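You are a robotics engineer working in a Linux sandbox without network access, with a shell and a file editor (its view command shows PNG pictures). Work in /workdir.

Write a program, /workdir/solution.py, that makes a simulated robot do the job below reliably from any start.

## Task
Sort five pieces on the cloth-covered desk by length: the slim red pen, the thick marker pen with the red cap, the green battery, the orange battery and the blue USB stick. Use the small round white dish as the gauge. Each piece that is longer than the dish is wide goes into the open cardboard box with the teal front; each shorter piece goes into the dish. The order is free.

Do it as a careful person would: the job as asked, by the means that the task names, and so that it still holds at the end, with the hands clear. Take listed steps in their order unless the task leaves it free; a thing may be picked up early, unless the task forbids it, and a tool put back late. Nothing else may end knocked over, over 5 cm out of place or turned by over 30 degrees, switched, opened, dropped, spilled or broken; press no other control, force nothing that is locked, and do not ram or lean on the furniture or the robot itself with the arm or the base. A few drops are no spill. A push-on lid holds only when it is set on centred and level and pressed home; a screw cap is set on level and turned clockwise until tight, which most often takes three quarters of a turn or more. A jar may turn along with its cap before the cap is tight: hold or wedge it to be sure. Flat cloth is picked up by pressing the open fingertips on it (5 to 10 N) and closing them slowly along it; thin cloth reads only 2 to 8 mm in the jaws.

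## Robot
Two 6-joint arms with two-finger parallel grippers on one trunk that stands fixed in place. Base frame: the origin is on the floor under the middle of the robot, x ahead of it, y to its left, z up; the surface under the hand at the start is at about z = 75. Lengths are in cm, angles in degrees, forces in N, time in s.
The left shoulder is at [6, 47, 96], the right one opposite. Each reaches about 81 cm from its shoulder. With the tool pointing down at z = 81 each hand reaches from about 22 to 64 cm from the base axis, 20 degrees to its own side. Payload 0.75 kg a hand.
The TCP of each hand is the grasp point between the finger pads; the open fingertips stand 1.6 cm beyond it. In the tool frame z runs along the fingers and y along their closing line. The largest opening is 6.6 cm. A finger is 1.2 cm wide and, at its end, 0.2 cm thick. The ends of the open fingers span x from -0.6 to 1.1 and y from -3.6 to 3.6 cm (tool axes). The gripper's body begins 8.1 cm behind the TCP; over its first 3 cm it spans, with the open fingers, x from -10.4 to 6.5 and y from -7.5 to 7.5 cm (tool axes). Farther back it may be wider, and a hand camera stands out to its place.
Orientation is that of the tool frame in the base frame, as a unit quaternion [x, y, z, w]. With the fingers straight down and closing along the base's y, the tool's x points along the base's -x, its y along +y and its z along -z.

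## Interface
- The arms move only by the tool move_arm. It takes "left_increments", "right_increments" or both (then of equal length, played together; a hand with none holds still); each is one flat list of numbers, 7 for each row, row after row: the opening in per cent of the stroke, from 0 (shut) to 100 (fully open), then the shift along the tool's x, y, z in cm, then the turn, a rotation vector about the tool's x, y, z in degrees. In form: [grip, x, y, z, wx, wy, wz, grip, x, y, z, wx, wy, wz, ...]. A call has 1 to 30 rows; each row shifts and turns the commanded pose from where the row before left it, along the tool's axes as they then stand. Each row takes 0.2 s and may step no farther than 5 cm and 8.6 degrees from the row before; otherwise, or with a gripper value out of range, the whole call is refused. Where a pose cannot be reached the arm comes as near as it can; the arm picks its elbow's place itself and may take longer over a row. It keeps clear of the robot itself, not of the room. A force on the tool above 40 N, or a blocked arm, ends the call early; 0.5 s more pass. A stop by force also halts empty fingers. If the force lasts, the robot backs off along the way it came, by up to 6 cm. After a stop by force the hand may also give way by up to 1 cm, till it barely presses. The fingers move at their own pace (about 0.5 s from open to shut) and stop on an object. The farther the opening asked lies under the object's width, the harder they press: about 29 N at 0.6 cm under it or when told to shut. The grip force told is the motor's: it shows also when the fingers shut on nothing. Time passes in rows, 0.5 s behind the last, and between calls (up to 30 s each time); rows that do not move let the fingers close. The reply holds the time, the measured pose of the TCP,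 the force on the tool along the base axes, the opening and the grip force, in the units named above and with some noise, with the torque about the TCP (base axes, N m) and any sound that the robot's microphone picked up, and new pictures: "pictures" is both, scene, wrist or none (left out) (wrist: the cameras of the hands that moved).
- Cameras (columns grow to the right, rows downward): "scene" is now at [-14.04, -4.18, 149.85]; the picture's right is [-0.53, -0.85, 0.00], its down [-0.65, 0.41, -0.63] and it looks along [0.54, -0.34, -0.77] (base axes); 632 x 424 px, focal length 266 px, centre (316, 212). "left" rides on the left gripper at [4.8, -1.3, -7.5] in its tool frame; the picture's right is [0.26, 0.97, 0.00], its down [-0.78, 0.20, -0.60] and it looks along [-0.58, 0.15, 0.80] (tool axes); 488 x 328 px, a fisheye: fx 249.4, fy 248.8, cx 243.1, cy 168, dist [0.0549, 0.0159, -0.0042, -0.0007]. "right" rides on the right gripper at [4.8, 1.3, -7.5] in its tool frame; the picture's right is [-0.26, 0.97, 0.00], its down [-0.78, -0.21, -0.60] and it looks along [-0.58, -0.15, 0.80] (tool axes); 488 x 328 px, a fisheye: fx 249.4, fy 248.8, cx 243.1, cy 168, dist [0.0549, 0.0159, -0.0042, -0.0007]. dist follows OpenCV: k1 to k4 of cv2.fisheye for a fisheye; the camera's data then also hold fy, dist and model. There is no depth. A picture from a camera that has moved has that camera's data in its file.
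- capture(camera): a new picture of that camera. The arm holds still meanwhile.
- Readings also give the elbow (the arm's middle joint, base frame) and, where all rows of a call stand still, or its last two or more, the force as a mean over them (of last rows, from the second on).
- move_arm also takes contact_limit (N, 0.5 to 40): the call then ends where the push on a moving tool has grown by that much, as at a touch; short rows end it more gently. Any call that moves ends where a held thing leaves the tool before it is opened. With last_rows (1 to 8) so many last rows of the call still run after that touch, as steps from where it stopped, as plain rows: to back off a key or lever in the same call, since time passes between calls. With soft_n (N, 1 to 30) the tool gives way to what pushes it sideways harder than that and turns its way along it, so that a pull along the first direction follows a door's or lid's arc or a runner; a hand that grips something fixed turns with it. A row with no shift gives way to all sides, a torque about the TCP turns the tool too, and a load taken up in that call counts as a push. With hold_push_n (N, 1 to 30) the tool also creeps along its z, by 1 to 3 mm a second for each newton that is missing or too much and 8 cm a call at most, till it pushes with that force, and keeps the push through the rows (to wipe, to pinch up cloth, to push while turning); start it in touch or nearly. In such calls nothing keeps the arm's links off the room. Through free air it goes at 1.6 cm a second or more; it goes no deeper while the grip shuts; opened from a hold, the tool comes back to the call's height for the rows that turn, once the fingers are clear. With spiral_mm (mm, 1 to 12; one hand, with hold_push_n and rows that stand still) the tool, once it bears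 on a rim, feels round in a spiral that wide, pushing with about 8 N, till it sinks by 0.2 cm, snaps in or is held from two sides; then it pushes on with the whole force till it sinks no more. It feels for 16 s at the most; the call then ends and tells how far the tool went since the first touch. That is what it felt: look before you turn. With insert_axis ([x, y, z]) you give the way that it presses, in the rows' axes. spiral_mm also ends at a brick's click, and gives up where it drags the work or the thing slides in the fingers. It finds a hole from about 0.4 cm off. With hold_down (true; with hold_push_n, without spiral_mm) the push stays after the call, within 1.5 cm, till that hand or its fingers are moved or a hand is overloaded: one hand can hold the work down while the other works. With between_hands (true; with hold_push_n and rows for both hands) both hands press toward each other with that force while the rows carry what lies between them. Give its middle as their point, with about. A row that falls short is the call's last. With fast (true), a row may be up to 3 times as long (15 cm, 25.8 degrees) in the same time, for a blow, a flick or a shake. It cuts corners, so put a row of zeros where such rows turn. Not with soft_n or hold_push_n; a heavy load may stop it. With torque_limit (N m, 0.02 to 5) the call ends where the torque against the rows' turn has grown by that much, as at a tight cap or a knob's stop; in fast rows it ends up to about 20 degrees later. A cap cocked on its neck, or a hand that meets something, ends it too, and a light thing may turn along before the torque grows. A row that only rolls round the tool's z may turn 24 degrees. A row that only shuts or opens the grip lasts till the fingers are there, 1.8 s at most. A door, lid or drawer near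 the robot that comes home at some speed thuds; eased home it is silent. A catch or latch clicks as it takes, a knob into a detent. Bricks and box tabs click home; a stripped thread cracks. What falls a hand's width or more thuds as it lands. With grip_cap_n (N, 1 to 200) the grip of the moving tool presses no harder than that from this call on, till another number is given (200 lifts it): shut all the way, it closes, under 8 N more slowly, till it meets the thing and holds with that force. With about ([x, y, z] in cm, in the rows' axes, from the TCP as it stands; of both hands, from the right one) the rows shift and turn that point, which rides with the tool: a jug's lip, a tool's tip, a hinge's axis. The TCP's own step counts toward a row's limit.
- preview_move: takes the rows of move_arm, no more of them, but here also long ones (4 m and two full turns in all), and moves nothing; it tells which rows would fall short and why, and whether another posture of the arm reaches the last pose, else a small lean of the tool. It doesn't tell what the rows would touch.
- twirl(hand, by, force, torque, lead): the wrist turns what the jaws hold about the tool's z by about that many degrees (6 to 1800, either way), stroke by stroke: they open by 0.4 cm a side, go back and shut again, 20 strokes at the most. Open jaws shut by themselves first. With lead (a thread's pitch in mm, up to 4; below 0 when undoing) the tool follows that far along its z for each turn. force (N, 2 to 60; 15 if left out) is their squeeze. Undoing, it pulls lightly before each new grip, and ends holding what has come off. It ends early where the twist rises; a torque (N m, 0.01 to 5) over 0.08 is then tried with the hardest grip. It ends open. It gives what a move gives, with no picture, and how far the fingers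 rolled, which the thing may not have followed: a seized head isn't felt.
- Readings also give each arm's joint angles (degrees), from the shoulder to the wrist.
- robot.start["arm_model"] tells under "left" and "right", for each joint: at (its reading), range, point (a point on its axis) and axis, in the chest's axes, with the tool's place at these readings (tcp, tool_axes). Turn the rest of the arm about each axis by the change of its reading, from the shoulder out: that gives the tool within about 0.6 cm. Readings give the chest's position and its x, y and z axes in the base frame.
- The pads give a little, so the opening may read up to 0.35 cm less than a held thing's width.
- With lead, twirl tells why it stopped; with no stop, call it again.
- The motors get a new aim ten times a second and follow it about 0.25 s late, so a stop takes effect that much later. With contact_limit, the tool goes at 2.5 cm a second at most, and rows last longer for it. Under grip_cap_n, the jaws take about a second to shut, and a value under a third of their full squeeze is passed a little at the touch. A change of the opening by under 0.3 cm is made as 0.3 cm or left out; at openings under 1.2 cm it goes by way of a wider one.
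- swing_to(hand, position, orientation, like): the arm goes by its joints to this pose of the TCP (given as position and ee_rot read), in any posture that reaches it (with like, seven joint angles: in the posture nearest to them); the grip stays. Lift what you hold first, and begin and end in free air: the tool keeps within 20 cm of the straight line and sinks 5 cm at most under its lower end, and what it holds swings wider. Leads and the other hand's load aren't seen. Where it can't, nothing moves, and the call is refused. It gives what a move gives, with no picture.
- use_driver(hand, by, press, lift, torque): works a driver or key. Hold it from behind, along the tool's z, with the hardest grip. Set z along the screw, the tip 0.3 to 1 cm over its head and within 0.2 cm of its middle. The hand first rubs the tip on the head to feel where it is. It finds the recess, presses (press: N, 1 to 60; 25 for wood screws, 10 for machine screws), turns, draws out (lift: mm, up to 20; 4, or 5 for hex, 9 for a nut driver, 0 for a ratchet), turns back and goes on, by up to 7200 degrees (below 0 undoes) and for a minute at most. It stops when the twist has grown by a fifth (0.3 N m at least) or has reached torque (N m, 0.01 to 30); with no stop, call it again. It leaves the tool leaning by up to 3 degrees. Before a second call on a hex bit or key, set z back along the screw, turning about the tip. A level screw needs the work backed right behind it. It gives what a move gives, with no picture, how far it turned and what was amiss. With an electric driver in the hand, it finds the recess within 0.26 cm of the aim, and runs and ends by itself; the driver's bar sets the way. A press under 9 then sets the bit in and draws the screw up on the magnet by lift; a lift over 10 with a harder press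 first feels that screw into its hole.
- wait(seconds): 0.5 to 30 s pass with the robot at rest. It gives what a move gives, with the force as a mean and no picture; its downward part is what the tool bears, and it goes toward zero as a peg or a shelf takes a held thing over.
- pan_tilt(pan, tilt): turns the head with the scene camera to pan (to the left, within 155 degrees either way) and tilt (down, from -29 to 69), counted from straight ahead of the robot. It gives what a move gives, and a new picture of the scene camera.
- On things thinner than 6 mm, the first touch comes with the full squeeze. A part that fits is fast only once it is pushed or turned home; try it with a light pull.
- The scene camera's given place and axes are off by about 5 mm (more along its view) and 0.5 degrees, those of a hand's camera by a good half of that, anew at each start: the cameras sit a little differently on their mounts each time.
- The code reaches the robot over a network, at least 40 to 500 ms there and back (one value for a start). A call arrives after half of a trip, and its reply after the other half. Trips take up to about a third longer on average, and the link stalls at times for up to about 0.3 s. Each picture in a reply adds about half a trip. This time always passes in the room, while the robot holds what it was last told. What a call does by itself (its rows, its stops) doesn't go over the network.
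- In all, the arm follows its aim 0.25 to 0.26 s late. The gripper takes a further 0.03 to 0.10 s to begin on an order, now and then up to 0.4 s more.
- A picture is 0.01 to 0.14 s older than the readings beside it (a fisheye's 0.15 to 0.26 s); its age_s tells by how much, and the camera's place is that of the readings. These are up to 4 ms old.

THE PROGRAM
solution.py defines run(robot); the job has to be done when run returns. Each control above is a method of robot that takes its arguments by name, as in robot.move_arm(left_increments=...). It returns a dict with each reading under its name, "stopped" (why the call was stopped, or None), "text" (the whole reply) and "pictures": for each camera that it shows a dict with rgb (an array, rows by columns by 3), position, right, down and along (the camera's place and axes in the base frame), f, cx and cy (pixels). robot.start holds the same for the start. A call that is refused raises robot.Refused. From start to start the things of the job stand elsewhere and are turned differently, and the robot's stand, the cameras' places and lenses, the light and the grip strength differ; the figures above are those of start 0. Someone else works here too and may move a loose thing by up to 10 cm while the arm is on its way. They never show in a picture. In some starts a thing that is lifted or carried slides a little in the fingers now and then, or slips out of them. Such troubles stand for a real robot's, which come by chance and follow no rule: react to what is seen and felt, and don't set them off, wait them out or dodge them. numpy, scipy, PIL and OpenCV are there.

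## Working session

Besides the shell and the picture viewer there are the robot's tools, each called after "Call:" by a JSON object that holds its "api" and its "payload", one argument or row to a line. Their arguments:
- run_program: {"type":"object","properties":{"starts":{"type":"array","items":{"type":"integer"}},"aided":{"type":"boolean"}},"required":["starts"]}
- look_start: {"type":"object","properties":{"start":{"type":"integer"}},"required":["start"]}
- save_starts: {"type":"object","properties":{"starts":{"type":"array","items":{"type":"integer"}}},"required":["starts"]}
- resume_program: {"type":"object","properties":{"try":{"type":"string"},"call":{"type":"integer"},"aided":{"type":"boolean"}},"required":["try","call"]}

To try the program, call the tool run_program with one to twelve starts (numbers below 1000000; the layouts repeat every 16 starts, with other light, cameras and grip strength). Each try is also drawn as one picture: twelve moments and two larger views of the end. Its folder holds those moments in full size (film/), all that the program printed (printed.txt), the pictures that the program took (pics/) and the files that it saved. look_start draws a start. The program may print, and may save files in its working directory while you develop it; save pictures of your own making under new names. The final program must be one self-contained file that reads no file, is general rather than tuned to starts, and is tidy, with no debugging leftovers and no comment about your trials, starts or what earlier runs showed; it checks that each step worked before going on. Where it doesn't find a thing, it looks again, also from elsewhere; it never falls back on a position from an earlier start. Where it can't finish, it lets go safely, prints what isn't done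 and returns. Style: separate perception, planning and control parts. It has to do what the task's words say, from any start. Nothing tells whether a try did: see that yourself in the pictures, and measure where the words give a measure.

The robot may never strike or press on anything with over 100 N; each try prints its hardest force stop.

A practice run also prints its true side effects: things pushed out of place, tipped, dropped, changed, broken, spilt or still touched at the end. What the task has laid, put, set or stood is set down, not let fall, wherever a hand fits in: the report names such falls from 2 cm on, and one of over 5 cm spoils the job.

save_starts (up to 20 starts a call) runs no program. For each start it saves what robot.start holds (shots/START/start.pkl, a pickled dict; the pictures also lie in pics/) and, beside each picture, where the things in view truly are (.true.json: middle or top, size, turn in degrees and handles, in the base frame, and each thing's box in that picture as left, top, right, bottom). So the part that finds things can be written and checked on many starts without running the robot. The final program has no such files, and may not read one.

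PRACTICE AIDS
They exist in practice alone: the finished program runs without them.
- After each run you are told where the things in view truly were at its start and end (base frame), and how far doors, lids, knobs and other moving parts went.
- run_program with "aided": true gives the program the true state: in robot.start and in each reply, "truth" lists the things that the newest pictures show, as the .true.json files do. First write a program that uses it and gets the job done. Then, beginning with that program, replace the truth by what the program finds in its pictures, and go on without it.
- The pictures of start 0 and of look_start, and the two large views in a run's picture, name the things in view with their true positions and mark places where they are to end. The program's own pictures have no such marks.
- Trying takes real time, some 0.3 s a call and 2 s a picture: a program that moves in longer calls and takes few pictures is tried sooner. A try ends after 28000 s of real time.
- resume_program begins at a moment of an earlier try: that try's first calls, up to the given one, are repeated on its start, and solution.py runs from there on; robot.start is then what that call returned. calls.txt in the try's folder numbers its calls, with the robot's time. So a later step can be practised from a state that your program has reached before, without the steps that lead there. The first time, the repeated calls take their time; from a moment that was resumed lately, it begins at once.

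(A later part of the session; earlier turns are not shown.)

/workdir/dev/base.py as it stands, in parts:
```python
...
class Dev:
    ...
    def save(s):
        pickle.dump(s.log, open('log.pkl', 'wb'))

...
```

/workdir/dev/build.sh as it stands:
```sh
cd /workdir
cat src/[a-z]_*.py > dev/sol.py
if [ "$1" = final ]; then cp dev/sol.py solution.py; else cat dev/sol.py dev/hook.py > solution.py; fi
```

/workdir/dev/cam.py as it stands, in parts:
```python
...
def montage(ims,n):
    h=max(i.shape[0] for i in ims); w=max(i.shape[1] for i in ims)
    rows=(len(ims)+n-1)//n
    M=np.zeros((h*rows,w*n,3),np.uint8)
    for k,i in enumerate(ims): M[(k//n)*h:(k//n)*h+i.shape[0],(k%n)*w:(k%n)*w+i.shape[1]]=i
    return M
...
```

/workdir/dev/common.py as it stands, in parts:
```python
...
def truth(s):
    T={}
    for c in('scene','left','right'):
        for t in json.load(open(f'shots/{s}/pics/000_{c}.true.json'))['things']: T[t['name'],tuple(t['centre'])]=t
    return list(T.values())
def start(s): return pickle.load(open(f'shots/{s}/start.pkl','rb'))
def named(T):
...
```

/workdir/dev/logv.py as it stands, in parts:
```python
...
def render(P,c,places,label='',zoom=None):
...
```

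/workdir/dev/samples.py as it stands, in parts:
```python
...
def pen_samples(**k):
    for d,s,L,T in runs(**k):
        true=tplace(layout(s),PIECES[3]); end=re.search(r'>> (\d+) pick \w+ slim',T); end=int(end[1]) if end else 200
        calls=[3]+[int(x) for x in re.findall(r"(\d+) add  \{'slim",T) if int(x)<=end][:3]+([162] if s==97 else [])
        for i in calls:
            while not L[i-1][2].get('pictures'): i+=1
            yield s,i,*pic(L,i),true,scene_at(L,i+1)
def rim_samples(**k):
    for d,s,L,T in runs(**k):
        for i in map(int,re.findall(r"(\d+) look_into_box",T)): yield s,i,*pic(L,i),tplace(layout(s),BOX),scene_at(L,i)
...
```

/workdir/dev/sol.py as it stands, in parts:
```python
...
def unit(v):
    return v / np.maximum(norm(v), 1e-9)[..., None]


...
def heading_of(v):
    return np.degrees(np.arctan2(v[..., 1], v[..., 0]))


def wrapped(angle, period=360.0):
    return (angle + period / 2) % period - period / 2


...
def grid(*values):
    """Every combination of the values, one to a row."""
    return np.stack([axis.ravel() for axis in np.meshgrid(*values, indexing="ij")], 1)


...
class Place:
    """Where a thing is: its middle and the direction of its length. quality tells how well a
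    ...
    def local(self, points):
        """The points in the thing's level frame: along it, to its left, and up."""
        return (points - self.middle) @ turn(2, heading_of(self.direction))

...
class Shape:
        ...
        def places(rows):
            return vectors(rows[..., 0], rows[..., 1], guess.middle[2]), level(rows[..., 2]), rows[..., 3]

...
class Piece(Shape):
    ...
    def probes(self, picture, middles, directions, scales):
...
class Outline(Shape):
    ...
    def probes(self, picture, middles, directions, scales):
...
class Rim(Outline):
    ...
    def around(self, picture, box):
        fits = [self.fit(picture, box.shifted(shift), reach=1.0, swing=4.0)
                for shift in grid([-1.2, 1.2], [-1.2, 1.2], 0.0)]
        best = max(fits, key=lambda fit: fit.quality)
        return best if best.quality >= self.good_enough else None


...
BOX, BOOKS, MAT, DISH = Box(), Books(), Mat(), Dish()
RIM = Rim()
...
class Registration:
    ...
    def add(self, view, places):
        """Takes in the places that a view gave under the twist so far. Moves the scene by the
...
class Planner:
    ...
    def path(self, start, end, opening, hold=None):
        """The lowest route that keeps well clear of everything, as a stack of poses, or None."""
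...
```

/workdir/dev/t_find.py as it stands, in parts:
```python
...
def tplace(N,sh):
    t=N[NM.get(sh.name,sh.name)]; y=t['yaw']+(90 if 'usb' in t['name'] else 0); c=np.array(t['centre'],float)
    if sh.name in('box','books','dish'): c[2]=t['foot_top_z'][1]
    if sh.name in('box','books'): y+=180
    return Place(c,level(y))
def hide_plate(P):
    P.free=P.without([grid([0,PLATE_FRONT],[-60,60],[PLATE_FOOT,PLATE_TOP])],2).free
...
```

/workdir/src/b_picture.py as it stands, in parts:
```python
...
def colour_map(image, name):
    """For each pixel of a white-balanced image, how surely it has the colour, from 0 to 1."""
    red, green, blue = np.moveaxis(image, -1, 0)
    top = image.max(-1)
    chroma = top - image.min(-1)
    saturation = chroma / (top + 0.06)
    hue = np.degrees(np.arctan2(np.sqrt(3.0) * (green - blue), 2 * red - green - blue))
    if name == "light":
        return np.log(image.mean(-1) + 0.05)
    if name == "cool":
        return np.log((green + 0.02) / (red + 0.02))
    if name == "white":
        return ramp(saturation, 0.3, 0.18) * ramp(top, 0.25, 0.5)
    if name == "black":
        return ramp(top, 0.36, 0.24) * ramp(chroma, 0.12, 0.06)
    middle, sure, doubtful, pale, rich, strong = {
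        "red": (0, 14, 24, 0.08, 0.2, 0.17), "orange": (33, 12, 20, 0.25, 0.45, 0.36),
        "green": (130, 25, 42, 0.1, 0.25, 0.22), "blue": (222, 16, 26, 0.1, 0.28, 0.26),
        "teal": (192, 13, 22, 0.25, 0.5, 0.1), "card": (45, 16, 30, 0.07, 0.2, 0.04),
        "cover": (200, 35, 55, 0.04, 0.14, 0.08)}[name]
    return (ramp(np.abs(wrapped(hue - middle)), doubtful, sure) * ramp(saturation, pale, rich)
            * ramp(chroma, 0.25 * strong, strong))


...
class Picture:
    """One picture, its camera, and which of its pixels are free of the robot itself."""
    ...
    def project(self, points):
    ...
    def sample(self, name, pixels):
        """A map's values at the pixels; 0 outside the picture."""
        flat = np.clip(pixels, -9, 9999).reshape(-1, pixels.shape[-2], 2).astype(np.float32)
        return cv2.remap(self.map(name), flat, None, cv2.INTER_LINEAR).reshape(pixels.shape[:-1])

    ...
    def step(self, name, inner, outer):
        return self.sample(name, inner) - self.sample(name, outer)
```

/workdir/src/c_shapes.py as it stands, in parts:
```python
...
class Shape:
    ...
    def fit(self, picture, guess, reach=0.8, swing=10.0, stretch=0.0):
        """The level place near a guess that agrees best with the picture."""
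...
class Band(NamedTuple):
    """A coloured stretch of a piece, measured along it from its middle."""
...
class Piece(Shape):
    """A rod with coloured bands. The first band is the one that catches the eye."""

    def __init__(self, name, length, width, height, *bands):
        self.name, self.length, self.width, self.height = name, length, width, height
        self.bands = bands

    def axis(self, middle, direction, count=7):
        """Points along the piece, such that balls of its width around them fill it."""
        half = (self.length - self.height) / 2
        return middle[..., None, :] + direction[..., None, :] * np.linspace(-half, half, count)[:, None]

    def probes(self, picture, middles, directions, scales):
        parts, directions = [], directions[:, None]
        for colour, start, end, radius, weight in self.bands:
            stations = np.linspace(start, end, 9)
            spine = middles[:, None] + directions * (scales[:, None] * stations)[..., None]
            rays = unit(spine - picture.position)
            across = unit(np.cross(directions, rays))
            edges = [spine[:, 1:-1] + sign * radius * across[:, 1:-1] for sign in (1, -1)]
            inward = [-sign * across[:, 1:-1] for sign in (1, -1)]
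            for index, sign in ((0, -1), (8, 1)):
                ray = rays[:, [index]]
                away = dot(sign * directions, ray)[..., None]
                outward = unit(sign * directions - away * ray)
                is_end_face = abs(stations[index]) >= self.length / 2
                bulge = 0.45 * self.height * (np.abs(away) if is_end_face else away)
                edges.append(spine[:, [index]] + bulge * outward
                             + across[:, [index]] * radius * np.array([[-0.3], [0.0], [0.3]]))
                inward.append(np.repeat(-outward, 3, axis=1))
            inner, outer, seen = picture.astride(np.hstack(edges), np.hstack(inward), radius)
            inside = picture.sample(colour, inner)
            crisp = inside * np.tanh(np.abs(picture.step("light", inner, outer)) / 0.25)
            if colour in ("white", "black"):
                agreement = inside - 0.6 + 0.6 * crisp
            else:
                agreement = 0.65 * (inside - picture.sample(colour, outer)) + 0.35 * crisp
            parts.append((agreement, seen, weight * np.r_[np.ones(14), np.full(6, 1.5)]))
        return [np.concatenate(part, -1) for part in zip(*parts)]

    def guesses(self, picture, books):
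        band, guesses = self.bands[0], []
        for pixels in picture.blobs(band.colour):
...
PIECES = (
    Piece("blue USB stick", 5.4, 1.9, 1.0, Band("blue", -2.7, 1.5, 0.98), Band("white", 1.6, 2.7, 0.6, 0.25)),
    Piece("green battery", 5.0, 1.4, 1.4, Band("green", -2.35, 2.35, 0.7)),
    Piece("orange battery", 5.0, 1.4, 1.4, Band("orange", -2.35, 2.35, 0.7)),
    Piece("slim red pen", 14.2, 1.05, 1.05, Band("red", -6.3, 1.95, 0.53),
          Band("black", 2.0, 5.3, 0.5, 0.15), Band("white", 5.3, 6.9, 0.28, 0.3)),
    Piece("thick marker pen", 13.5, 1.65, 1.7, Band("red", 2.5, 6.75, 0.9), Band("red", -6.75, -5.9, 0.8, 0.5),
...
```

View /workdir/v/m.png

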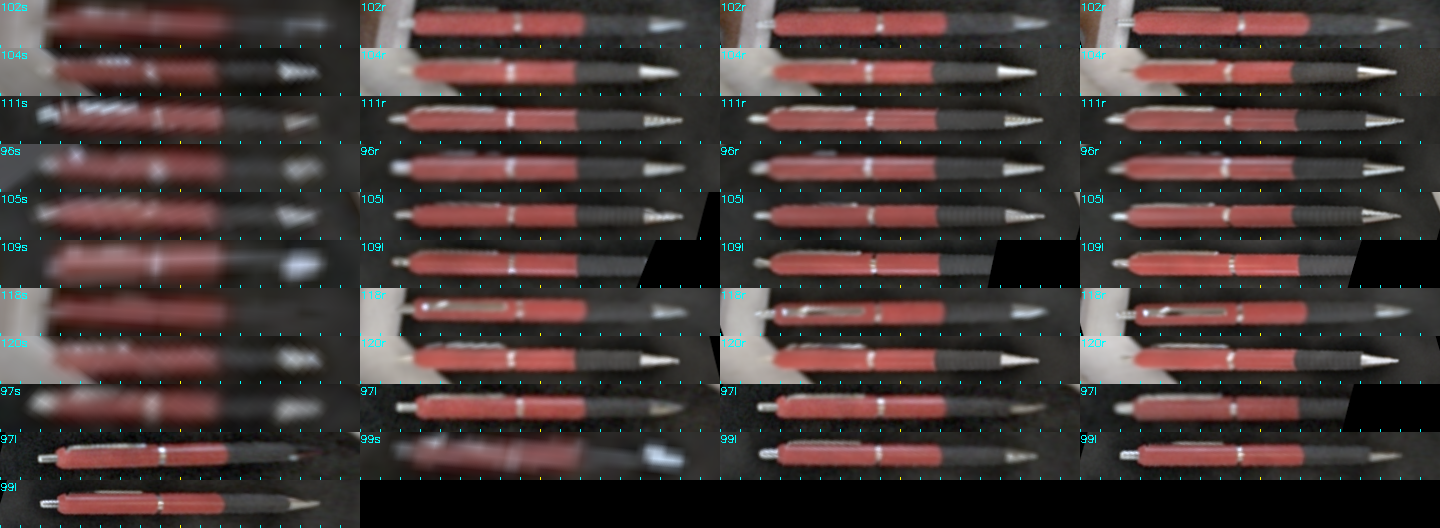

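```bash
cd /workdir; cat > dev/ed.py <<'E'
def sub(f,a,b):
    f='/workdir/src/'+f; s=open(f).read(); assert s.count(a)==1,(f,s.count(a),a[:60]); open(f,'w').write(s.replace(a,b))
E
python - <<'E'
import sys; sys.path.insert(0,'dev')
from ed import sub
sub('c_shapes.py','''    """A rod with coloured bands. The first band is the one that catches the eye."""

    def __init__(self, name, length, width, height, *bands):
        self.name, self.length, self.width, self.height = name, length, width, height
        self.bands = bands
''','''    """A rod with coloured bands. The first band is the one that catches the eye. marks tell the
    ends apart: each is a shiny spot, a duller one that mirrors it, and a weight."""

    def __init__(self, name, length, width, height, *bands, marks=()):
        self.name, self.length, self.width, self.height = name, length, width, height
        self.bands, self.marks = bands, marks
''')
sub('c_shapes.py','''        return [np.concatenate(part, -1) for part in zip(*parts)]

    def guesses(self, picture, books):
        band, guesses''','''        for *stations, weight in self.marks:
            shiny, dull = (picture.project(middles[:, None] + directions * (
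                scales[:, None] * (station + np.array([-0.15, 0.0, 0.15])))[..., None]) for station in stations)
            seen = np.minimum(picture.sample("free", shiny), picture.sample("free", dull))
            parts.append((0.4 + 0.6 * np.tanh(picture.step("light", shiny, dull) / 0.25), seen, np.full(3, 8.0 * weight)))
        return [np.concatenate(part, -1) for part in zip(*parts)]

    def guesses(self, picture, books):
        band, guesses''')
sub('c_shapes.py','''          Band("black", 2.0, 5.3, 0.5, 0.15), Band("white", 5.3, 6.9, 0.28, 0.3)),''','''          Band("black", 2.0, 5.3, 0.5, 0.15), Band("white", 5.3, 6.9, 0.28, 0.12),
          marks=[(-6.7, 2.6, 0.2), (-1.35, -3.0, 0.1)]),''')
E
sh dev/build.sh
cat > dev/t_pen.py <<'E'
from samples import *
pen=PIECES[3]
def both(P,true):
    f=pen.fit(P,pen.fit(P,true,1.2,6))
    g=pen.fit(P,Place(f.middle-4.35*f.direction,-f.direction))
    r=lambda p:(p.quality-.25)*max(p.seen,.6)
    return '%.2f(%.2f) %.2f(%.2f) d%.2f sc%.2f'%(f.quality,f.seen,g.quality,g.seen,r(f)-r(g),pen.fit(P,f,.3,3,.08).scale),r(f)-r(g),f.quality
o=[]
for s,i,c,P,true,sc in pen_samples(): o.append('%d%s '%(s,c[0])+both(P,true)[0])
for i in range(0,len(o),4): print(' | '.join(o[i:i+4]))
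D=[]
for s in range(56):
    st=start(s); N=named(truth(s)); P=Picture(st['pictures']['scene']); hide_plate(P)
    if 'slim pen' in N: t,d,q=both(P,tplace(N,pen)); D.append((d,q,s))
print(np.array(sorted(D)[:8])); print(np.array(sorted(D,key=lambda r:r[1])[:8]))
E
python dev/t_pen.py
```

```text
102s 0.84(1.00) 0.55(1.00) d0.30 sc1.02 | 102r 0.90(1.00) 0.60(0.90) d0.34 sc1.01 | 102r 0.87(1.00) 0.61(0.90) d0.30 sc1.02 | 102r 0.83(1.00) 0.60(0.90) d0.27 sc1.02
104s 0.95(1.00) 0.57(1.00) d0.38 sc0.97 | 104r 0.89(1.00) 0.55(1.00) d0.34 sc0.96 | 104r 0.85(1.00) 0.56(1.00) d0.29 sc0.95 | 104r 0.84(1.00) 0.54(1.00) d0.30 sc0.93
111s 0.88(1.00) 0.72(1.00) d0.16 sc0.96 | 111r 0.96(1.00) 0.76(1.00) d0.21 sc1.02 | 111r 0.97(1.00) 0.76(1.00) d0.21 sc1.01 | 111r 0.97(1.00) 0.74(1.00) d0.23 sc1.01
96s 0.85(0.97) 0.76(0.86) d0.14 sc0.96 | 96r 0.94(1.00) 0.78(1.00) d0.16 sc1.00 | 96r 0.95(1.00) 0.78(1.00) d0.17 sc0.99 | 96r 0.94(1.00) 0.80(1.00) d0.14 sc1.02
105s 0.88(1.00) 0.66(1.00) d0.21 sc0.96 | 105l 0.96(1.00) 0.74(1.00) d0.22 sc0.98 | 105l 0.96(1.00) 0.73(1.00) d0.23 sc0.99 | 105l 0.92(1.00) 0.73(1.00) d0.19 sc0.98
109s 0.83(1.00) 0.82(1.00) d0.02 sc0.98 | 109l 0.93(0.91) 0.83(1.00) d0.04 sc1.00 | 109l 0.95(0.89) 0.82(1.00) d0.06 sc1.00 | 109l 0.92(0.89) 0.79(1.00) d0.07 sc0.99
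118s 0.73(1.00) 0.54(1.00) d0.19 sc1.06 | 118r 0.81(1.00) 0.59(1.00) d0.22 sc1.02 | 118r 0.86(1.00) 0.63(0.90) d0.27 sc1.01 | 118r 0.87(1.00) 0.62(0.90) d0.28 sc1.02
120s 0.89(1.00) 0.57(1.00) d0.32 sc0.97 | 120r 0.92(1.00) 0.57(1.00) d0.35 sc0.97 | 120r 0.91(1.00) 0.58(1.00) d0.32 sc0.97 | 120r 0.88(1.00) 0.59(1.00) d0.29 sc0.95
97s 0.92(1.00) 0.67(1.00) d0.25 sc0.95 | 97l 0.88(1.00) 0.87(0.91) d0.08 sc1.00 | 97l 0.88(1.00) 0.89(0.90) d0.06 sc1.00 | 97l 0.99(0.89) 0.72(1.00) d0.18 sc0.99
97l 0.82(1.00) 0.91(0.90) d-0.03 sc1.00 | 99s 0.86(1.00) 0.82(1.00) d0.04 sc0.99 | 99l 0.89(1.00) 0.83(0.90) d0.11 sc0.97 | 99l 0.89(1.00) 0.86(0.89) d0.09 sc0.98
99l 0.90(1.00) 0.88(0.89) d0.09 sc0.97
[[-0.14  0.72 51.  ]
 [-0.1   0.73 13.  ]
 [ 0.03  0.85 23.  ]
 [ 0.04  0.85  7.  ]
 [ 0.05  0.86 19.  ]
 [ 0.07  0.9  39.  ]
 [ 0.08  0.82 43.  ]
 [ 0.08  0.82 55.  ]]
[[-0.14  0.72 51.  ]
 [-0.1   0.73 13.  ]
 [ 0.24  0.78  6.  ]
 [ 0.2   0.79 22.  ]
 [ 0.14  0.81  3.  ]
 [ 0.26  0.81 14.  ]
 [ 0.08  0.82 43.  ]
 [ 0.08  0.82 55.  ]]
```

```bash
cd /workdir; python - <<'E'
import sys; sys.path.insert(0,'dev')
from ed import sub
sub('c_shapes.py','''            shiny, dull = (picture.project(middles[:, None] + directions * (
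                scales[:, None] * (station + np.array([-0.15, 0.0, 0.15])))[..., None]) for station in stations)
            seen = np.minimum(picture.sample("free", shiny), picture.sample("free", dull))
            parts.append((0.4 + 0.6 * np.tanh(picture.step("light", shiny, dull) / 0.25), seen, np.full(3, 8.0 * weight)))
''','''            stretches = np.add.outer(stations, np.linspace(-0.6, 0.6, 9)).reshape(-1, 1)
            pixels = picture.project(middles[:, None] + directions * scales[:, None, None] * stretches)
            shiny, dull = picture.sample("pale", pixels).reshape(-1, 2, 9).max(-1).T[..., None]
            seen = picture.sample("free", pixels).min(-1, keepdims=True)
            parts.append((0.4 + 0.6 * np.tanh((shiny - dull) / 0.25), seen, np.array([23.0 * weight])))
''')
sub('c_shapes.py','marks=[(-6.7, 2.6, 0.2), (-1.35, -3.0, 0.1)]','marks=[(-6.8, 2.45, 0.2), (-1.35, -3.0, 0.1)]')
sub('b_picture.py','''    if name == "cool":''','''    if name == "pale":
        return np.log(image.min(-1) + 0.05)
    if name == "cool":''')
E
sh dev/build.sh; python dev/t_pen.py
```

```text
102s 0.85(1.00) 0.53(1.00) d0.32 sc1.02 | 102r 0.92(1.00) 0.58(0.90) d0.37 sc1.00 | 102r 0.90(1.00) 0.58(0.90) d0.35 sc1.03 | 102r 0.87(1.00) 0.57(0.90) d0.33 sc1.02
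104s 0.96(1.00) 0.57(1.00) d0.39 sc0.97 | 104r 0.89(1.00) 0.55(1.00) d0.35 sc0.96 | 104r 0.87(1.00) 0.54(1.00) d0.33 sc0.94 | 104r 0.87(1.00) 0.52(1.00) d0.35 sc0.93
111s 0.88(1.00) 0.71(1.00) d0.17 sc0.95 | 111r 0.98(1.00) 0.67(1.00) d0.31 sc1.00 | 111r 0.98(1.00) 0.68(1.00) d0.30 sc1.01 | 111r 0.99(1.00) 0.60(1.00) d0.39 sc1.00
96s 0.85(0.83) 0.78(0.86) d0.04 sc0.94 | 96r 0.95(1.00) 0.71(1.00) d0.25 sc1.00 | 96r 0.97(1.00) 0.70(1.00) d0.26 sc0.99 | 96r 0.97(1.00) 0.65(1.00) d0.32 sc1.00
105s 0.89(1.00) 0.66(1.00) d0.23 sc0.96 | 105l 0.98(1.00) 0.68(1.00) d0.29 sc0.98 | 105l 0.98(1.00) 0.65(1.00) d0.33 sc0.98 | 105l 0.97(1.00) 0.60(1.00) d0.37 sc0.95
109s 0.84(1.00) 0.80(1.00) d0.04 sc0.98 | 109l 0.95(0.90) 0.74(1.00) d0.15 sc1.00 | 109l 0.96(0.89) 0.77(1.00) d0.12 sc1.00 | 109l 0.94(0.89) 0.73(1.00) d0.13 sc0.98
118s 0.73(1.00) 0.52(1.00) d0.21 sc1.06 | 118r 0.83(1.00) 0.53(1.00) d0.30 sc1.02 | 118r 0.87(1.00) 0.63(0.90) d0.28 sc1.01 | 118r 0.89(1.00) 0.62(0.90) d0.31 sc1.02
120s 0.89(1.00) 0.57(1.00) d0.33 sc0.97 | 120r 0.93(1.00) 0.56(1.00) d0.38 sc0.96 | 120r 0.92(1.00) 0.57(1.00) d0.35 sc0.96 | 120r 0.90(1.00) 0.56(1.00) d0.34 sc0.95
97s 0.92(1.00) 0.68(1.00) d0.24 sc0.96 | 97l 0.92(1.00) 0.83(0.90) d0.14 sc1.00 | 97l 0.91(1.00) 0.85(0.90) d0.12 sc1.00 | 97l 0.99(0.89) 0.65(1.00) d0.26 sc0.98
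97l 0.85(1.00) 0.86(0.90) d0.05 sc1.00 | 99s 0.88(1.00) 0.82(1.00) d0.05 sc1.00 | 99l 0.92(1.00) 0.81(0.90) d0.16 sc0.97 | 99l 0.92(1.00) 0.83(0.89) d0.15 sc0.98
99l 0.93(1.00) 0.84(0.89) d0.15 sc0.97
[[-0.02  0.81 51.  ]
 [ 0.01  0.83 13.  ]
 [ 0.03  0.86 19.  ]
 [ 0.05  0.84  7.  ]
 [ 0.07  0.81 43.  ]
 [ 0.08  0.86 48.  ]
 [ 0.08  0.88 21.  ]
 [ 0.08  0.88 35.  ]]
[[ 0.27  0.8  22.  ]
 [ 0.27  0.8   6.  ]
 [ 0.11  0.8   3.  ]
 [ 0.07  0.81 43.  ]
 [-0.02  0.81 51.  ]
 [ 0.24  0.81 14.  ]
 [ 0.12  0.83 55.  ]
 [ 0.01  0.83 13.  ]]
```

```bash
cd /workdir; python - <<'E'
import sys; sys.path.insert(0,'dev')
from ed import sub
sub('c_shapes.py','''            parts.append((0.4 + 0.6 * np.tanh((shiny - dull) / 0.25), seen, np.array([23.0 * weight])))
''','''            agreement = parts[0][0].mean(-1, keepdims=True) * np.tanh(0.5 + (shiny - dull) / 0.2)
            parts.append((agreement, seen, np.array([weight * parts[0][2].sum()])))
''')
E
sh dev/build.sh; python dev/t_pen.py; cat dev/t_false.py | head -30
```

```text
102s 0.84(1.00) 0.45(1.00) d0.38 sc1.03 | 102r 0.90(1.00) 0.42(0.90) d0.50 sc1.00 | 102r 0.88(1.00) 0.43(0.90) d0.47 sc1.03 | 102r 0.85(1.00) 0.41(0.90) d0.46 sc1.02
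104s 0.95(1.00) 0.42(1.00) d0.53 sc0.97 | 104r 0.88(1.00) 0.41(1.00) d0.47 sc0.97 | 104r 0.85(1.00) 0.40(1.00) d0.45 sc0.94 | 104r 0.85(1.00) 0.41(1.00) d0.44 sc0.93
111s 0.87(1.00) 0.66(1.00) d0.21 sc0.96 | 111r 0.97(1.00) 0.63(1.00) d0.34 sc1.00 | 111r 0.98(1.00) 0.65(1.00) d0.33 sc1.00 | 111r 0.99(1.00) 0.57(1.00) d0.42 sc1.00
96s 0.84(0.82) 0.72(0.86) d0.08 sc0.95 | 96r 0.94(1.00) 0.65(1.00) d0.29 sc1.00 | 96r 0.96(1.00) 0.66(1.00) d0.30 sc0.99 | 96r 0.97(1.00) 0.59(1.00) d0.38 sc1.00
105s 0.88(1.00) 0.65(1.00) d0.23 sc0.97 | 105l 0.98(1.00) 0.65(1.00) d0.33 sc0.98 | 105l 0.98(1.00) 0.61(1.00) d0.37 sc0.98 | 105l 0.96(1.00) 0.54(1.00) d0.42 sc0.96
109s 0.82(1.00) 0.78(1.00) d0.03 sc0.96 | 109l 0.95(0.90) 0.71(1.00) d0.17 sc1.00 | 109l 0.97(0.89) 0.71(1.00) d0.17 sc1.00 | 109l 0.94(0.89) 0.69(1.00) d0.18 sc0.98
118s 0.71(1.00) 0.46(1.00) d0.25 sc1.06 | 118r 0.80(1.00) 0.47(1.00) d0.33 sc1.02 | 118r 0.85(1.00) 0.53(0.90) d0.35 sc1.02 | 118r 0.89(1.00) 0.52(0.90) d0.39 sc1.02
120s 0.89(1.00) 0.48(1.00) d0.40 sc0.96 | 120r 0.92(1.00) 0.42(1.00) d0.51 sc0.96 | 120r 0.91(1.00) 0.42(1.00) d0.49 sc0.97 | 120r 0.89(1.00) 0.43(1.00) d0.47 sc0.95
97s 0.90(1.00) 0.63(1.00) d0.27 sc0.96 | 97l 0.91(1.00) 0.77(0.90) d0.19 sc1.00 | 97l 0.90(1.00) 0.80(0.90) d0.16 sc1.00 | 97l 0.99(0.89) 0.60(1.00) d0.30 sc0.99
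97l 0.84(1.00) 0.81(0.90) d0.09 sc1.01 | 99s 0.88(1.00) 0.81(1.00) d0.07 sc1.00 | 99l 0.91(1.00) 0.75(0.90) d0.21 sc0.97 | 99l 0.91(1.00) 0.77(0.89) d0.19 sc0.98
99l 0.93(1.00) 0.79(0.89) d0.20 sc0.97
[[-0.02  0.81 51.  ]
 [ 0.01  0.83 19.  ]
 [ 0.01  0.83 13.  ]
 [ 0.06  0.84  7.  ]
 [ 0.09  0.78 43.  ]
 [ 0.12  0.87 35.  ]
 [ 0.12  0.86 21.  ]
 [ 0.12  0.87 12.  ]]
[[ 0.13  0.76  3.  ]
 [ 0.33  0.77  6.  ]
 [ 0.33  0.78 22.  ]
 [ 0.09  0.78 43.  ]
 [ 0.24  0.78 14.  ]
 [ 0.15  0.79 55.  ]
 [-0.02  0.81 51.  ]
 [ 0.18  0.81 53.  ]]
from logv import *
for p in PIECES: p.good_enough=0.3
def go(P,books,true,tag):
    for p in PIECES:
        Q=P
        if true.get(p) is not None: Q=P.without([p.axis(true[p].middle,true[p].direction)],int(2.2*P.focal[0]/norm(true[p].middle-P.position))+2)
        f=p.find(Q,books)
        if f and f.quality>0.48: print(tag,p.name,(f.middle-books.middle).round(0),'q%.2f seen %.2f'%(f.quality,f.seen))
for s in range(56):
    st=start(s); N=named(truth(s)); P=Picture(st['pictures']['scene']); hide_plate(P)
    go(P,BOOKS.under(P,BOX.find(P)),{p:tplace(N,p) for p in PIECES if NM.get(p.name,p.name) in N},'s%d'%s)
L=load('007')
for i in range(3,len(L)+1):
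    if L[i-1][2].get('pictures') and i<240:
        c,P=pic(L,i); sc=scene_at(L,i+1); go(P,sc.places[BOOKS],sc.places,'%d%s'%(i,c[0]))
```

```bash
cd /workdir; cat > dev/t_pen2.py <<'E'
from samples import *
pen=PIECES[3]; ims=[]
for s,i,c,P,true,sc in pen_samples():
    if s not in (97,99): continue
    f=pen.fit(P,pen.fit(P,true,1.2,6)); g=pen.fit(P,Place(f.middle-4.35*f.direction,-f.direction))
    for p in (f,g):
        a,sn,w=pen.probes(P,p.middle[None],p.direction[None],np.ones(1))
        print(s,c,[('%.2f/%.1f'%(a[0,k].mean(),sn[0,k].mean())) for k in (slice(0,20),slice(20,40),slice(40,60),slice(60,61),slice(61,62))],f.local(p.middle),'%.1f'%wrapped(heading_of(p.direction)-heading_of(f.direction),180))
E
python dev/t_pen2.py
```

```text
97 scene ['0.91/1.0', '0.80/1.0', '0.96/1.0', '0.91/1.0', '0.91/1.0'] [0. 0. 0.] 0.0
97 scene ['0.87/1.0', '0.72/1.0', '-0.60/1.0', '0.86/1.0', '-0.87/1.0'] [-4.26  0.19  0.  ] -5.1
97 left ['0.96/1.0', '0.76/1.0', '0.67/1.0', '0.96/1.0', '0.95/1.0'] [0. 0. 0.] 0.0
97 left ['0.94/1.0', '0.61/0.9', '-0.60/0.0', '0.93/1.0', '-0.94/1.0'] [-4.41  0.07  0.  ] -3.0
97 left ['0.94/1.0', '0.85/1.0', '0.56/1.0', '0.94/1.0', '0.94/1.0'] [0. 0. 0.] 0.0
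97 left ['0.98/1.0', '0.26/0.8', '-0.60/0.0', '0.97/1.0', '-0.98/1.0'] [-4.37  0.06  0.  ] -2.7
97 left ['0.99/1.0', '0.43/0.6', '-0.60/0.0', '0.99/1.0', '0.99/1.0'] [0. 0. 0.] 0.0
97 left ['0.86/1.0', '0.62/1.0', '-0.60/1.0', '0.77/1.0', '-0.86/1.0'] [-4.42  0.23  0.  ] -4.2
97 left ['0.98/1.0', '0.84/1.0', '-0.60/1.0', '0.95/1.0', '0.98/1.0'] [0. 0. 0.] 0.0
97 left ['0.98/1.0', '0.34/0.8', '-0.60/0.0', '0.98/1.0', '-0.98/1.0'] [-4.38 -0.02  0.  ] -1.4
99 scene ['0.94/1.0', '0.96/1.0', '0.27/1.0', '0.91/1.0', '0.87/1.0'] [0. 0. 0.] 0.0
99 scene ['0.94/1.0', '0.67/1.0', '0.44/1.0', '0.88/1.0', '0.01/1.0'] [-4.46 -0.05  0.  ] -3.5
99 left ['0.95/1.0', '0.77/1.0', '0.66/1.0', '0.95/1.0', '0.95/1.0'] [0. 0. 0.] 0.0
99 left ['0.90/1.0', '0.53/0.8', '-0.60/0.0', '0.90/1.0', '-0.90/1.0'] [-4.39  0.07  0.  ] -2.3
99 left ['0.96/1.0', '0.80/1.0', '0.63/1.0', '0.96/1.0', '0.96/1.0'] [0. 0. 0.] 0.0
99 left ['0.93/1.0', '0.27/0.7', '-0.60/0.0', '0.93/1.0', '-0.93/1.0'] [-4.37  0.1   0.  ] -2.1
99 left ['0.99/1.0', '0.80/1.0', '0.60/1.0', '0.99/1.0', '0.99/1.0'] [0. 0. 0.] 0.0
99 left ['0.95/1.0', '0.24/0.7', '-0.60/0.0', '0.95/1.0', '-0.95/1.0'] [-4.39  0.11  0.  ] -2.8
```

```bash
cd /workdir; python - <<'E'
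import sys; sys.path.insert(0,'dev')
from ed import sub
sub('c_shapes.py','''            stretches = np.add.outer(stations, np.linspace(-0.6, 0.6, 9)).reshape(-1, 1)
            pixels = picture.project(middles[:, None] + directions * scales[:, None, None] * stretches)
            shiny, dull = picture.sample("pale", pixels).reshape(-1, 2, 9).max(-1).T[..., None]
''','''            station, ahead, aside = grid(stations, np.linspace(-0.5, 0.5, 5), [-0.25, 0.0, 0.25]).T[..., None]
            spots = middles[:, None] + directions * (scales[:, None, None] * station + ahead)
            pixels = picture.project(spots + aside * unit(np.cross(directions, spots - picture.position)))
            shiny, dull = picture.sample("pale", pixels).reshape(len(middles), 2, -1).max(-1).T[..., None]
''')
sub('c_shapes.py','np.tanh(0.5 + (shiny - dull) / 0.2)','np.tanh((shiny - dull) / 0.2)')
E
sh dev/build.sh; python dev/t_pen.py; python dev/t_pen2.py | tail -8
```

```text
102s 0.81(1.00) 0.46(1.00) d0.34 sc1.02 | 102r 0.90(1.00) 0.42(0.90) d0.50 sc1.01 | 102r 0.88(1.00) 0.42(0.90) d0.48 sc1.03 | 102r 0.85(1.00) 0.41(0.90) d0.46 sc1.02
104s 0.95(1.00) 0.49(1.00) d0.46 sc0.97 | 104r 0.88(1.00) 0.41(1.00) d0.47 sc0.97 | 104r 0.85(1.00) 0.40(1.00) d0.45 sc0.94 | 104r 0.85(1.00) 0.39(1.00) d0.46 sc0.93
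111s 0.86(1.00) 0.62(1.00) d0.24 sc0.96 | 111r 0.97(1.00) 0.54(1.00) d0.43 sc1.01 | 111r 0.98(1.00) 0.55(1.00) d0.43 sc1.01 | 111r 0.99(1.00) 0.52(1.00) d0.47 sc1.00
96s 0.84(0.83) 0.71(0.73) d0.15 sc0.96 | 96r 0.94(1.00) 0.54(1.00) d0.40 sc1.00 | 96r 0.96(1.00) 0.55(1.00) d0.41 sc0.99 | 96r 0.97(1.00) 0.51(1.00) d0.46 sc1.00
105s 0.88(1.00) 0.60(1.00) d0.28 sc0.95 | 105l 0.98(1.00) 0.53(1.00) d0.45 sc0.97 | 105l 0.98(1.00) 0.48(1.00) d0.49 sc0.98 | 105l 0.96(1.00) 0.42(1.00) d0.54 sc0.96
109s 0.79(1.00) 0.71(1.00) d0.08 sc0.97 | 109l 0.95(0.90) 0.60(1.00) d0.29 sc1.00 | 109l 0.96(0.89) 0.56(1.00) d0.33 sc1.00 | 109l 0.94(0.89) 0.56(1.00) d0.31 sc0.99
118s 0.68(1.00) 0.41(1.00) d0.27 sc1.07 | 118r 0.80(1.00) 0.42(1.00) d0.38 sc1.02 | 118r 0.89(1.00) 0.45(0.89) d0.46 sc1.01 | 118r 0.90(1.00) 0.46(0.90) d0.46 sc1.02
120s 0.84(1.00) 0.50(1.00) d0.34 sc0.97 | 120r 0.92(1.00) 0.42(1.00) d0.51 sc0.96 | 120r 0.91(1.00) 0.42(1.00) d0.49 sc0.96 | 120r 0.89(1.00) 0.41(1.00) d0.48 sc0.95
97s 0.90(1.00) 0.57(1.00) d0.33 sc0.96 | 97l 0.91(1.00) 0.73(0.90) d0.23 sc1.00 | 97l 0.90(1.00) 0.74(0.90) d0.21 sc1.00 | 97l 0.99(0.89) 0.48(1.00) d0.43 sc0.98
97l 0.85(1.00) 0.74(0.90) d0.15 sc1.00 | 99s 0.84(1.00) 0.77(1.00) d0.07 sc1.00 | 99l 0.91(1.00) 0.63(0.90) d0.32 sc0.97 | 99l 0.91(1.00) 0.60(0.88) d0.35 sc0.98
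99l 0.93(1.00) 0.59(0.89) d0.38 sc0.97
[[-0.04  0.77 51.  ]
 [ 0.04  0.79 19.  ]
 [ 0.05  0.81 13.  ]
 [ 0.07  0.81  7.  ]
 [ 0.08  0.85 12.  ]
 [ 0.11  0.73  3.  ]
 [ 0.15  0.78 44.  ]
 [ 0.16  0.84 27.  ]]
[[ 0.11  0.73  3.  ]
 [ 0.31  0.75  6.  ]
 [-0.04  0.77 51.  ]
 [ 0.33  0.77 22.  ]
 [ 0.15  0.78 44.  ]
 [ 0.33  0.78 14.  ]
 [ 0.04  0.79 19.  ]
 [ 0.16  0.79 55.  ]]
99 scene ['0.93/1.0', '0.96/1.0', '0.22/1.0', '0.86/1.0', '0.48/1.0'] [0. 0. 0.] 0.0
99 scene ['0.90/1.0', '0.73/1.0', '0.46/1.0', '0.68/1.0', '0.11/1.0'] [-4.55  0.04  0.  ] -4.8
99 left ['0.95/1.0', '0.77/1.0', '0.67/1.0', '0.95/1.0', '0.95/1.0'] [0. 0. 0.] 0.0
99 left ['0.74/1.0', '0.63/0.9', '-0.60/0.0', '0.71/1.0', '-0.74/1.0'] [-4.32  0.21  0.  ] -4.6
99 left ['0.96/1.0', '0.80/1.0', '0.64/1.0', '0.96/1.0', '0.95/1.0'] [0. 0. 0.] 0.0
99 left ['0.67/1.0', '0.13/0.5', '-0.60/0.0', '0.65/1.0', '0.53/1.0'] [-5.1  -0.09  0.  ] 2.1
99 left ['0.99/1.0', '0.80/1.0', '0.59/1.0', '0.99/1.0', '0.97/1.0'] [0. 0. 0.] 0.0
99 left ['0.70/1.0', '0.32/0.7', '-0.60/0.0', '0.69/1.0', '-0.70/1.0'] [-4.47  0.28  0.  ] -4.9
```

```bash
cd /workdir; cat > dev/t_rim.py <<'E'
from samples import *
ims=[]
for s,i,c,P,true,sc in rim_samples():
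    r=RIM.around(P,sc.places[BOX]); 
    e=true.local(r.middle)[:2] if r else None
    print(s,i,c,e,r and '%.0f q%.2f'%(wrapped(heading_of(r.direction)-heading_of(true.direction)),r.quality),'cam',true.local(P.position))
    im=render(P,c,{RIM:r},'%d %d %s'%(s,i,c)); ims.append(cv2.resize(im[20:310,60:430],None,fx=.75,fy=.75,interpolation=cv2.INTER_AREA))
save('v/m.png',montage(ims,7))
E
python dev/t_rim.py
```

```text
102 117 right [-0.41 -0.78] 1 q0.80 cam [-10.19   1.01  16.36]
102 155 right [ 0.44 -0.72] 2 q0.75 cam [-13.05   0.3   15.08]
102 160 right [-0.48 -0.79] 1 q0.81 cam [-9.72  1.17 16.26]
102 198 right [-0.5  -0.69] 1 q0.74 cam [-9.72 -0.33 15.59]
104 122 right [ 0.06 -0.04] -2 q0.86 cam [-9.79  1.57 15.65]
104 160 right [-0.1  -0.08] -1 q0.84 cam [-10.44   1.32  15.76]
104 164 right [ 0.07 -0.01] -1 q0.86 cam [-9.59  1.67 15.78]
104 203 right [-0.02 -0.1 ] -1 q0.83 cam [-10.02   0.67  15.72]
104 286 right [-0.01 -0.11] -1 q0.86 cam [-9.91  2.   16.73]
111 174 right [ 0.42 -1.38] -1 q0.80 cam [-10.16   1.56  17.04]
111 213 right [ 0.38 -1.23] 0 q0.75 cam [-9.5  -0.35 15.92]
111 223 right [ 0.44 -1.4 ] -1 q0.77 cam [-9.88  2.03 16.98]
111 259 right [ 2.37 -1.21] 1 q0.77 cam [-9.62 -0.12 15.82]
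96 148 right [-0.7  -1.04] 2 q0.80 cam [-10.06   1.58  15.99]
96 186 right [ 0.35 -0.85] 4 q0.75 cam [-10.57   0.11  16.29]
96 190 right [ 0.35 -0.97] 3 q0.79 cam [-10.     1.37  15.89]
96 228 right [ 0.64 -0.97] 2 q0.74 cam [-8.95  0.26 15.79]
105 134 left [3.14 1.11] 1 q0.52 cam [13.93  4.26 15.57]
105 177 left [3.72 0.96] 2 q0.52 cam [15.08  4.47 16.03]
105 222 right [0.04 1.09] 3 q0.80 cam [-10.02   2.39  16.6 ]
105 256 right [1.06 1.47] 4 q0.93 cam [-9.81  2.28 16.16]
105 302 right [1.1  1.32] 4 q0.84 cam [-8.31  3.01 16.34]
105 309 right [0.76 1.35] 3 q0.89 cam [-9.59  1.91 16.55]
109 142 left [1.44 0.26] -1 q0.45 cam [13.31  4.47 15.46]
109 189 left [4.27 0.12] 2 q0.54 cam [15.59  3.8  15.52]
109 195 right [-0.36  0.52] 3 q0.89 cam [-11.08   2.1   16.53]
109 243 right [-0.32  0.48] 3 q0.89 cam [-9.9   1.86 16.21]
118 134 right [ 1.6  -0.93] 1 q0.74 cam [-10.8    0.95  15.49]
118 143 right [ 0.64 -1.05] 1 q0.74 cam [-11.1    1.19  16.28]
118 184 right [ 0.09 -1.05] 1 q0.80 cam [-14.78   0.89  15.26]
118 230 right [ 0.81 -0.95] 1 q0.78 cam [-10.43   1.3   15.94]
118 273 right [ 0.51 -0.97] 1 q0.76 cam [-9.11  0.79 16.22]
120 129 right [ 0.39 -0.25] -2 q0.99 cam [-9.76  1.29 15.85]
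120 171 right [ 0.42 -0.24] -1 q0.98 cam [-9.42  1.13 15.92]
120 174 right [ 0.37 -0.24] -2 q0.97 cam [-9.46  1.44 16.24]
120 215 right [ 0.4  -0.21] -2 q0.92 cam [-9.31  0.48 15.89]
97 151 left [ 1.08 -0.75] -0 q0.66 cam [10.57  2.71 16.99]
97 168 left [ 1.16 -0.7 ] -0 q0.69 cam [10.78  2.67 16.67]
97 186 left [ 1.26 -0.87] -1 q0.69 cam [10.88  2.66 16.76]
97 204 right [-0.33  0.39] -2 q0.84 cam [-9.69  2.33 16.98]
97 249 right [-0.32  0.33] -1 q0.81 cam [-9.87  1.03 15.54]
97 253 left [ 1.16 -0.99] -2 q0.64 cam [10.58  2.58 16.86]
97 270 left [ 1.75 -0.93] 0 q0.64 cam [12.37  2.61 16.57]
97 288 left [ 1.03 -0.97] -1 q0.68 cam [10.46  2.31 16.84]
97 306 left [ 1.15 -0.98] -2 q0.70 cam [10.72  2.43 16.72]
97 324 left [ 1.1  -1.02] -1 q0.67 cam [10.73  2.44 16.68]
97 342 left [ 1.1  -1.02] -2 q0.67 cam [10.62  2.31 16.65]
99 130 left [1.17 1.2 ] -3 q0.49 cam [11.44  2.56 16.02]
99 173 left [1.96 1.07] -1 q0.47 cam [12.86  2.55 16.27]
99 177 right [-0.28 -2.22] -2 q0.79 cam [-10.84   2.09  17.1 ]
99 217 right [-0.35 -1.87] -1 q0.75 cam [-10.39  -0.9   15.6 ]
```

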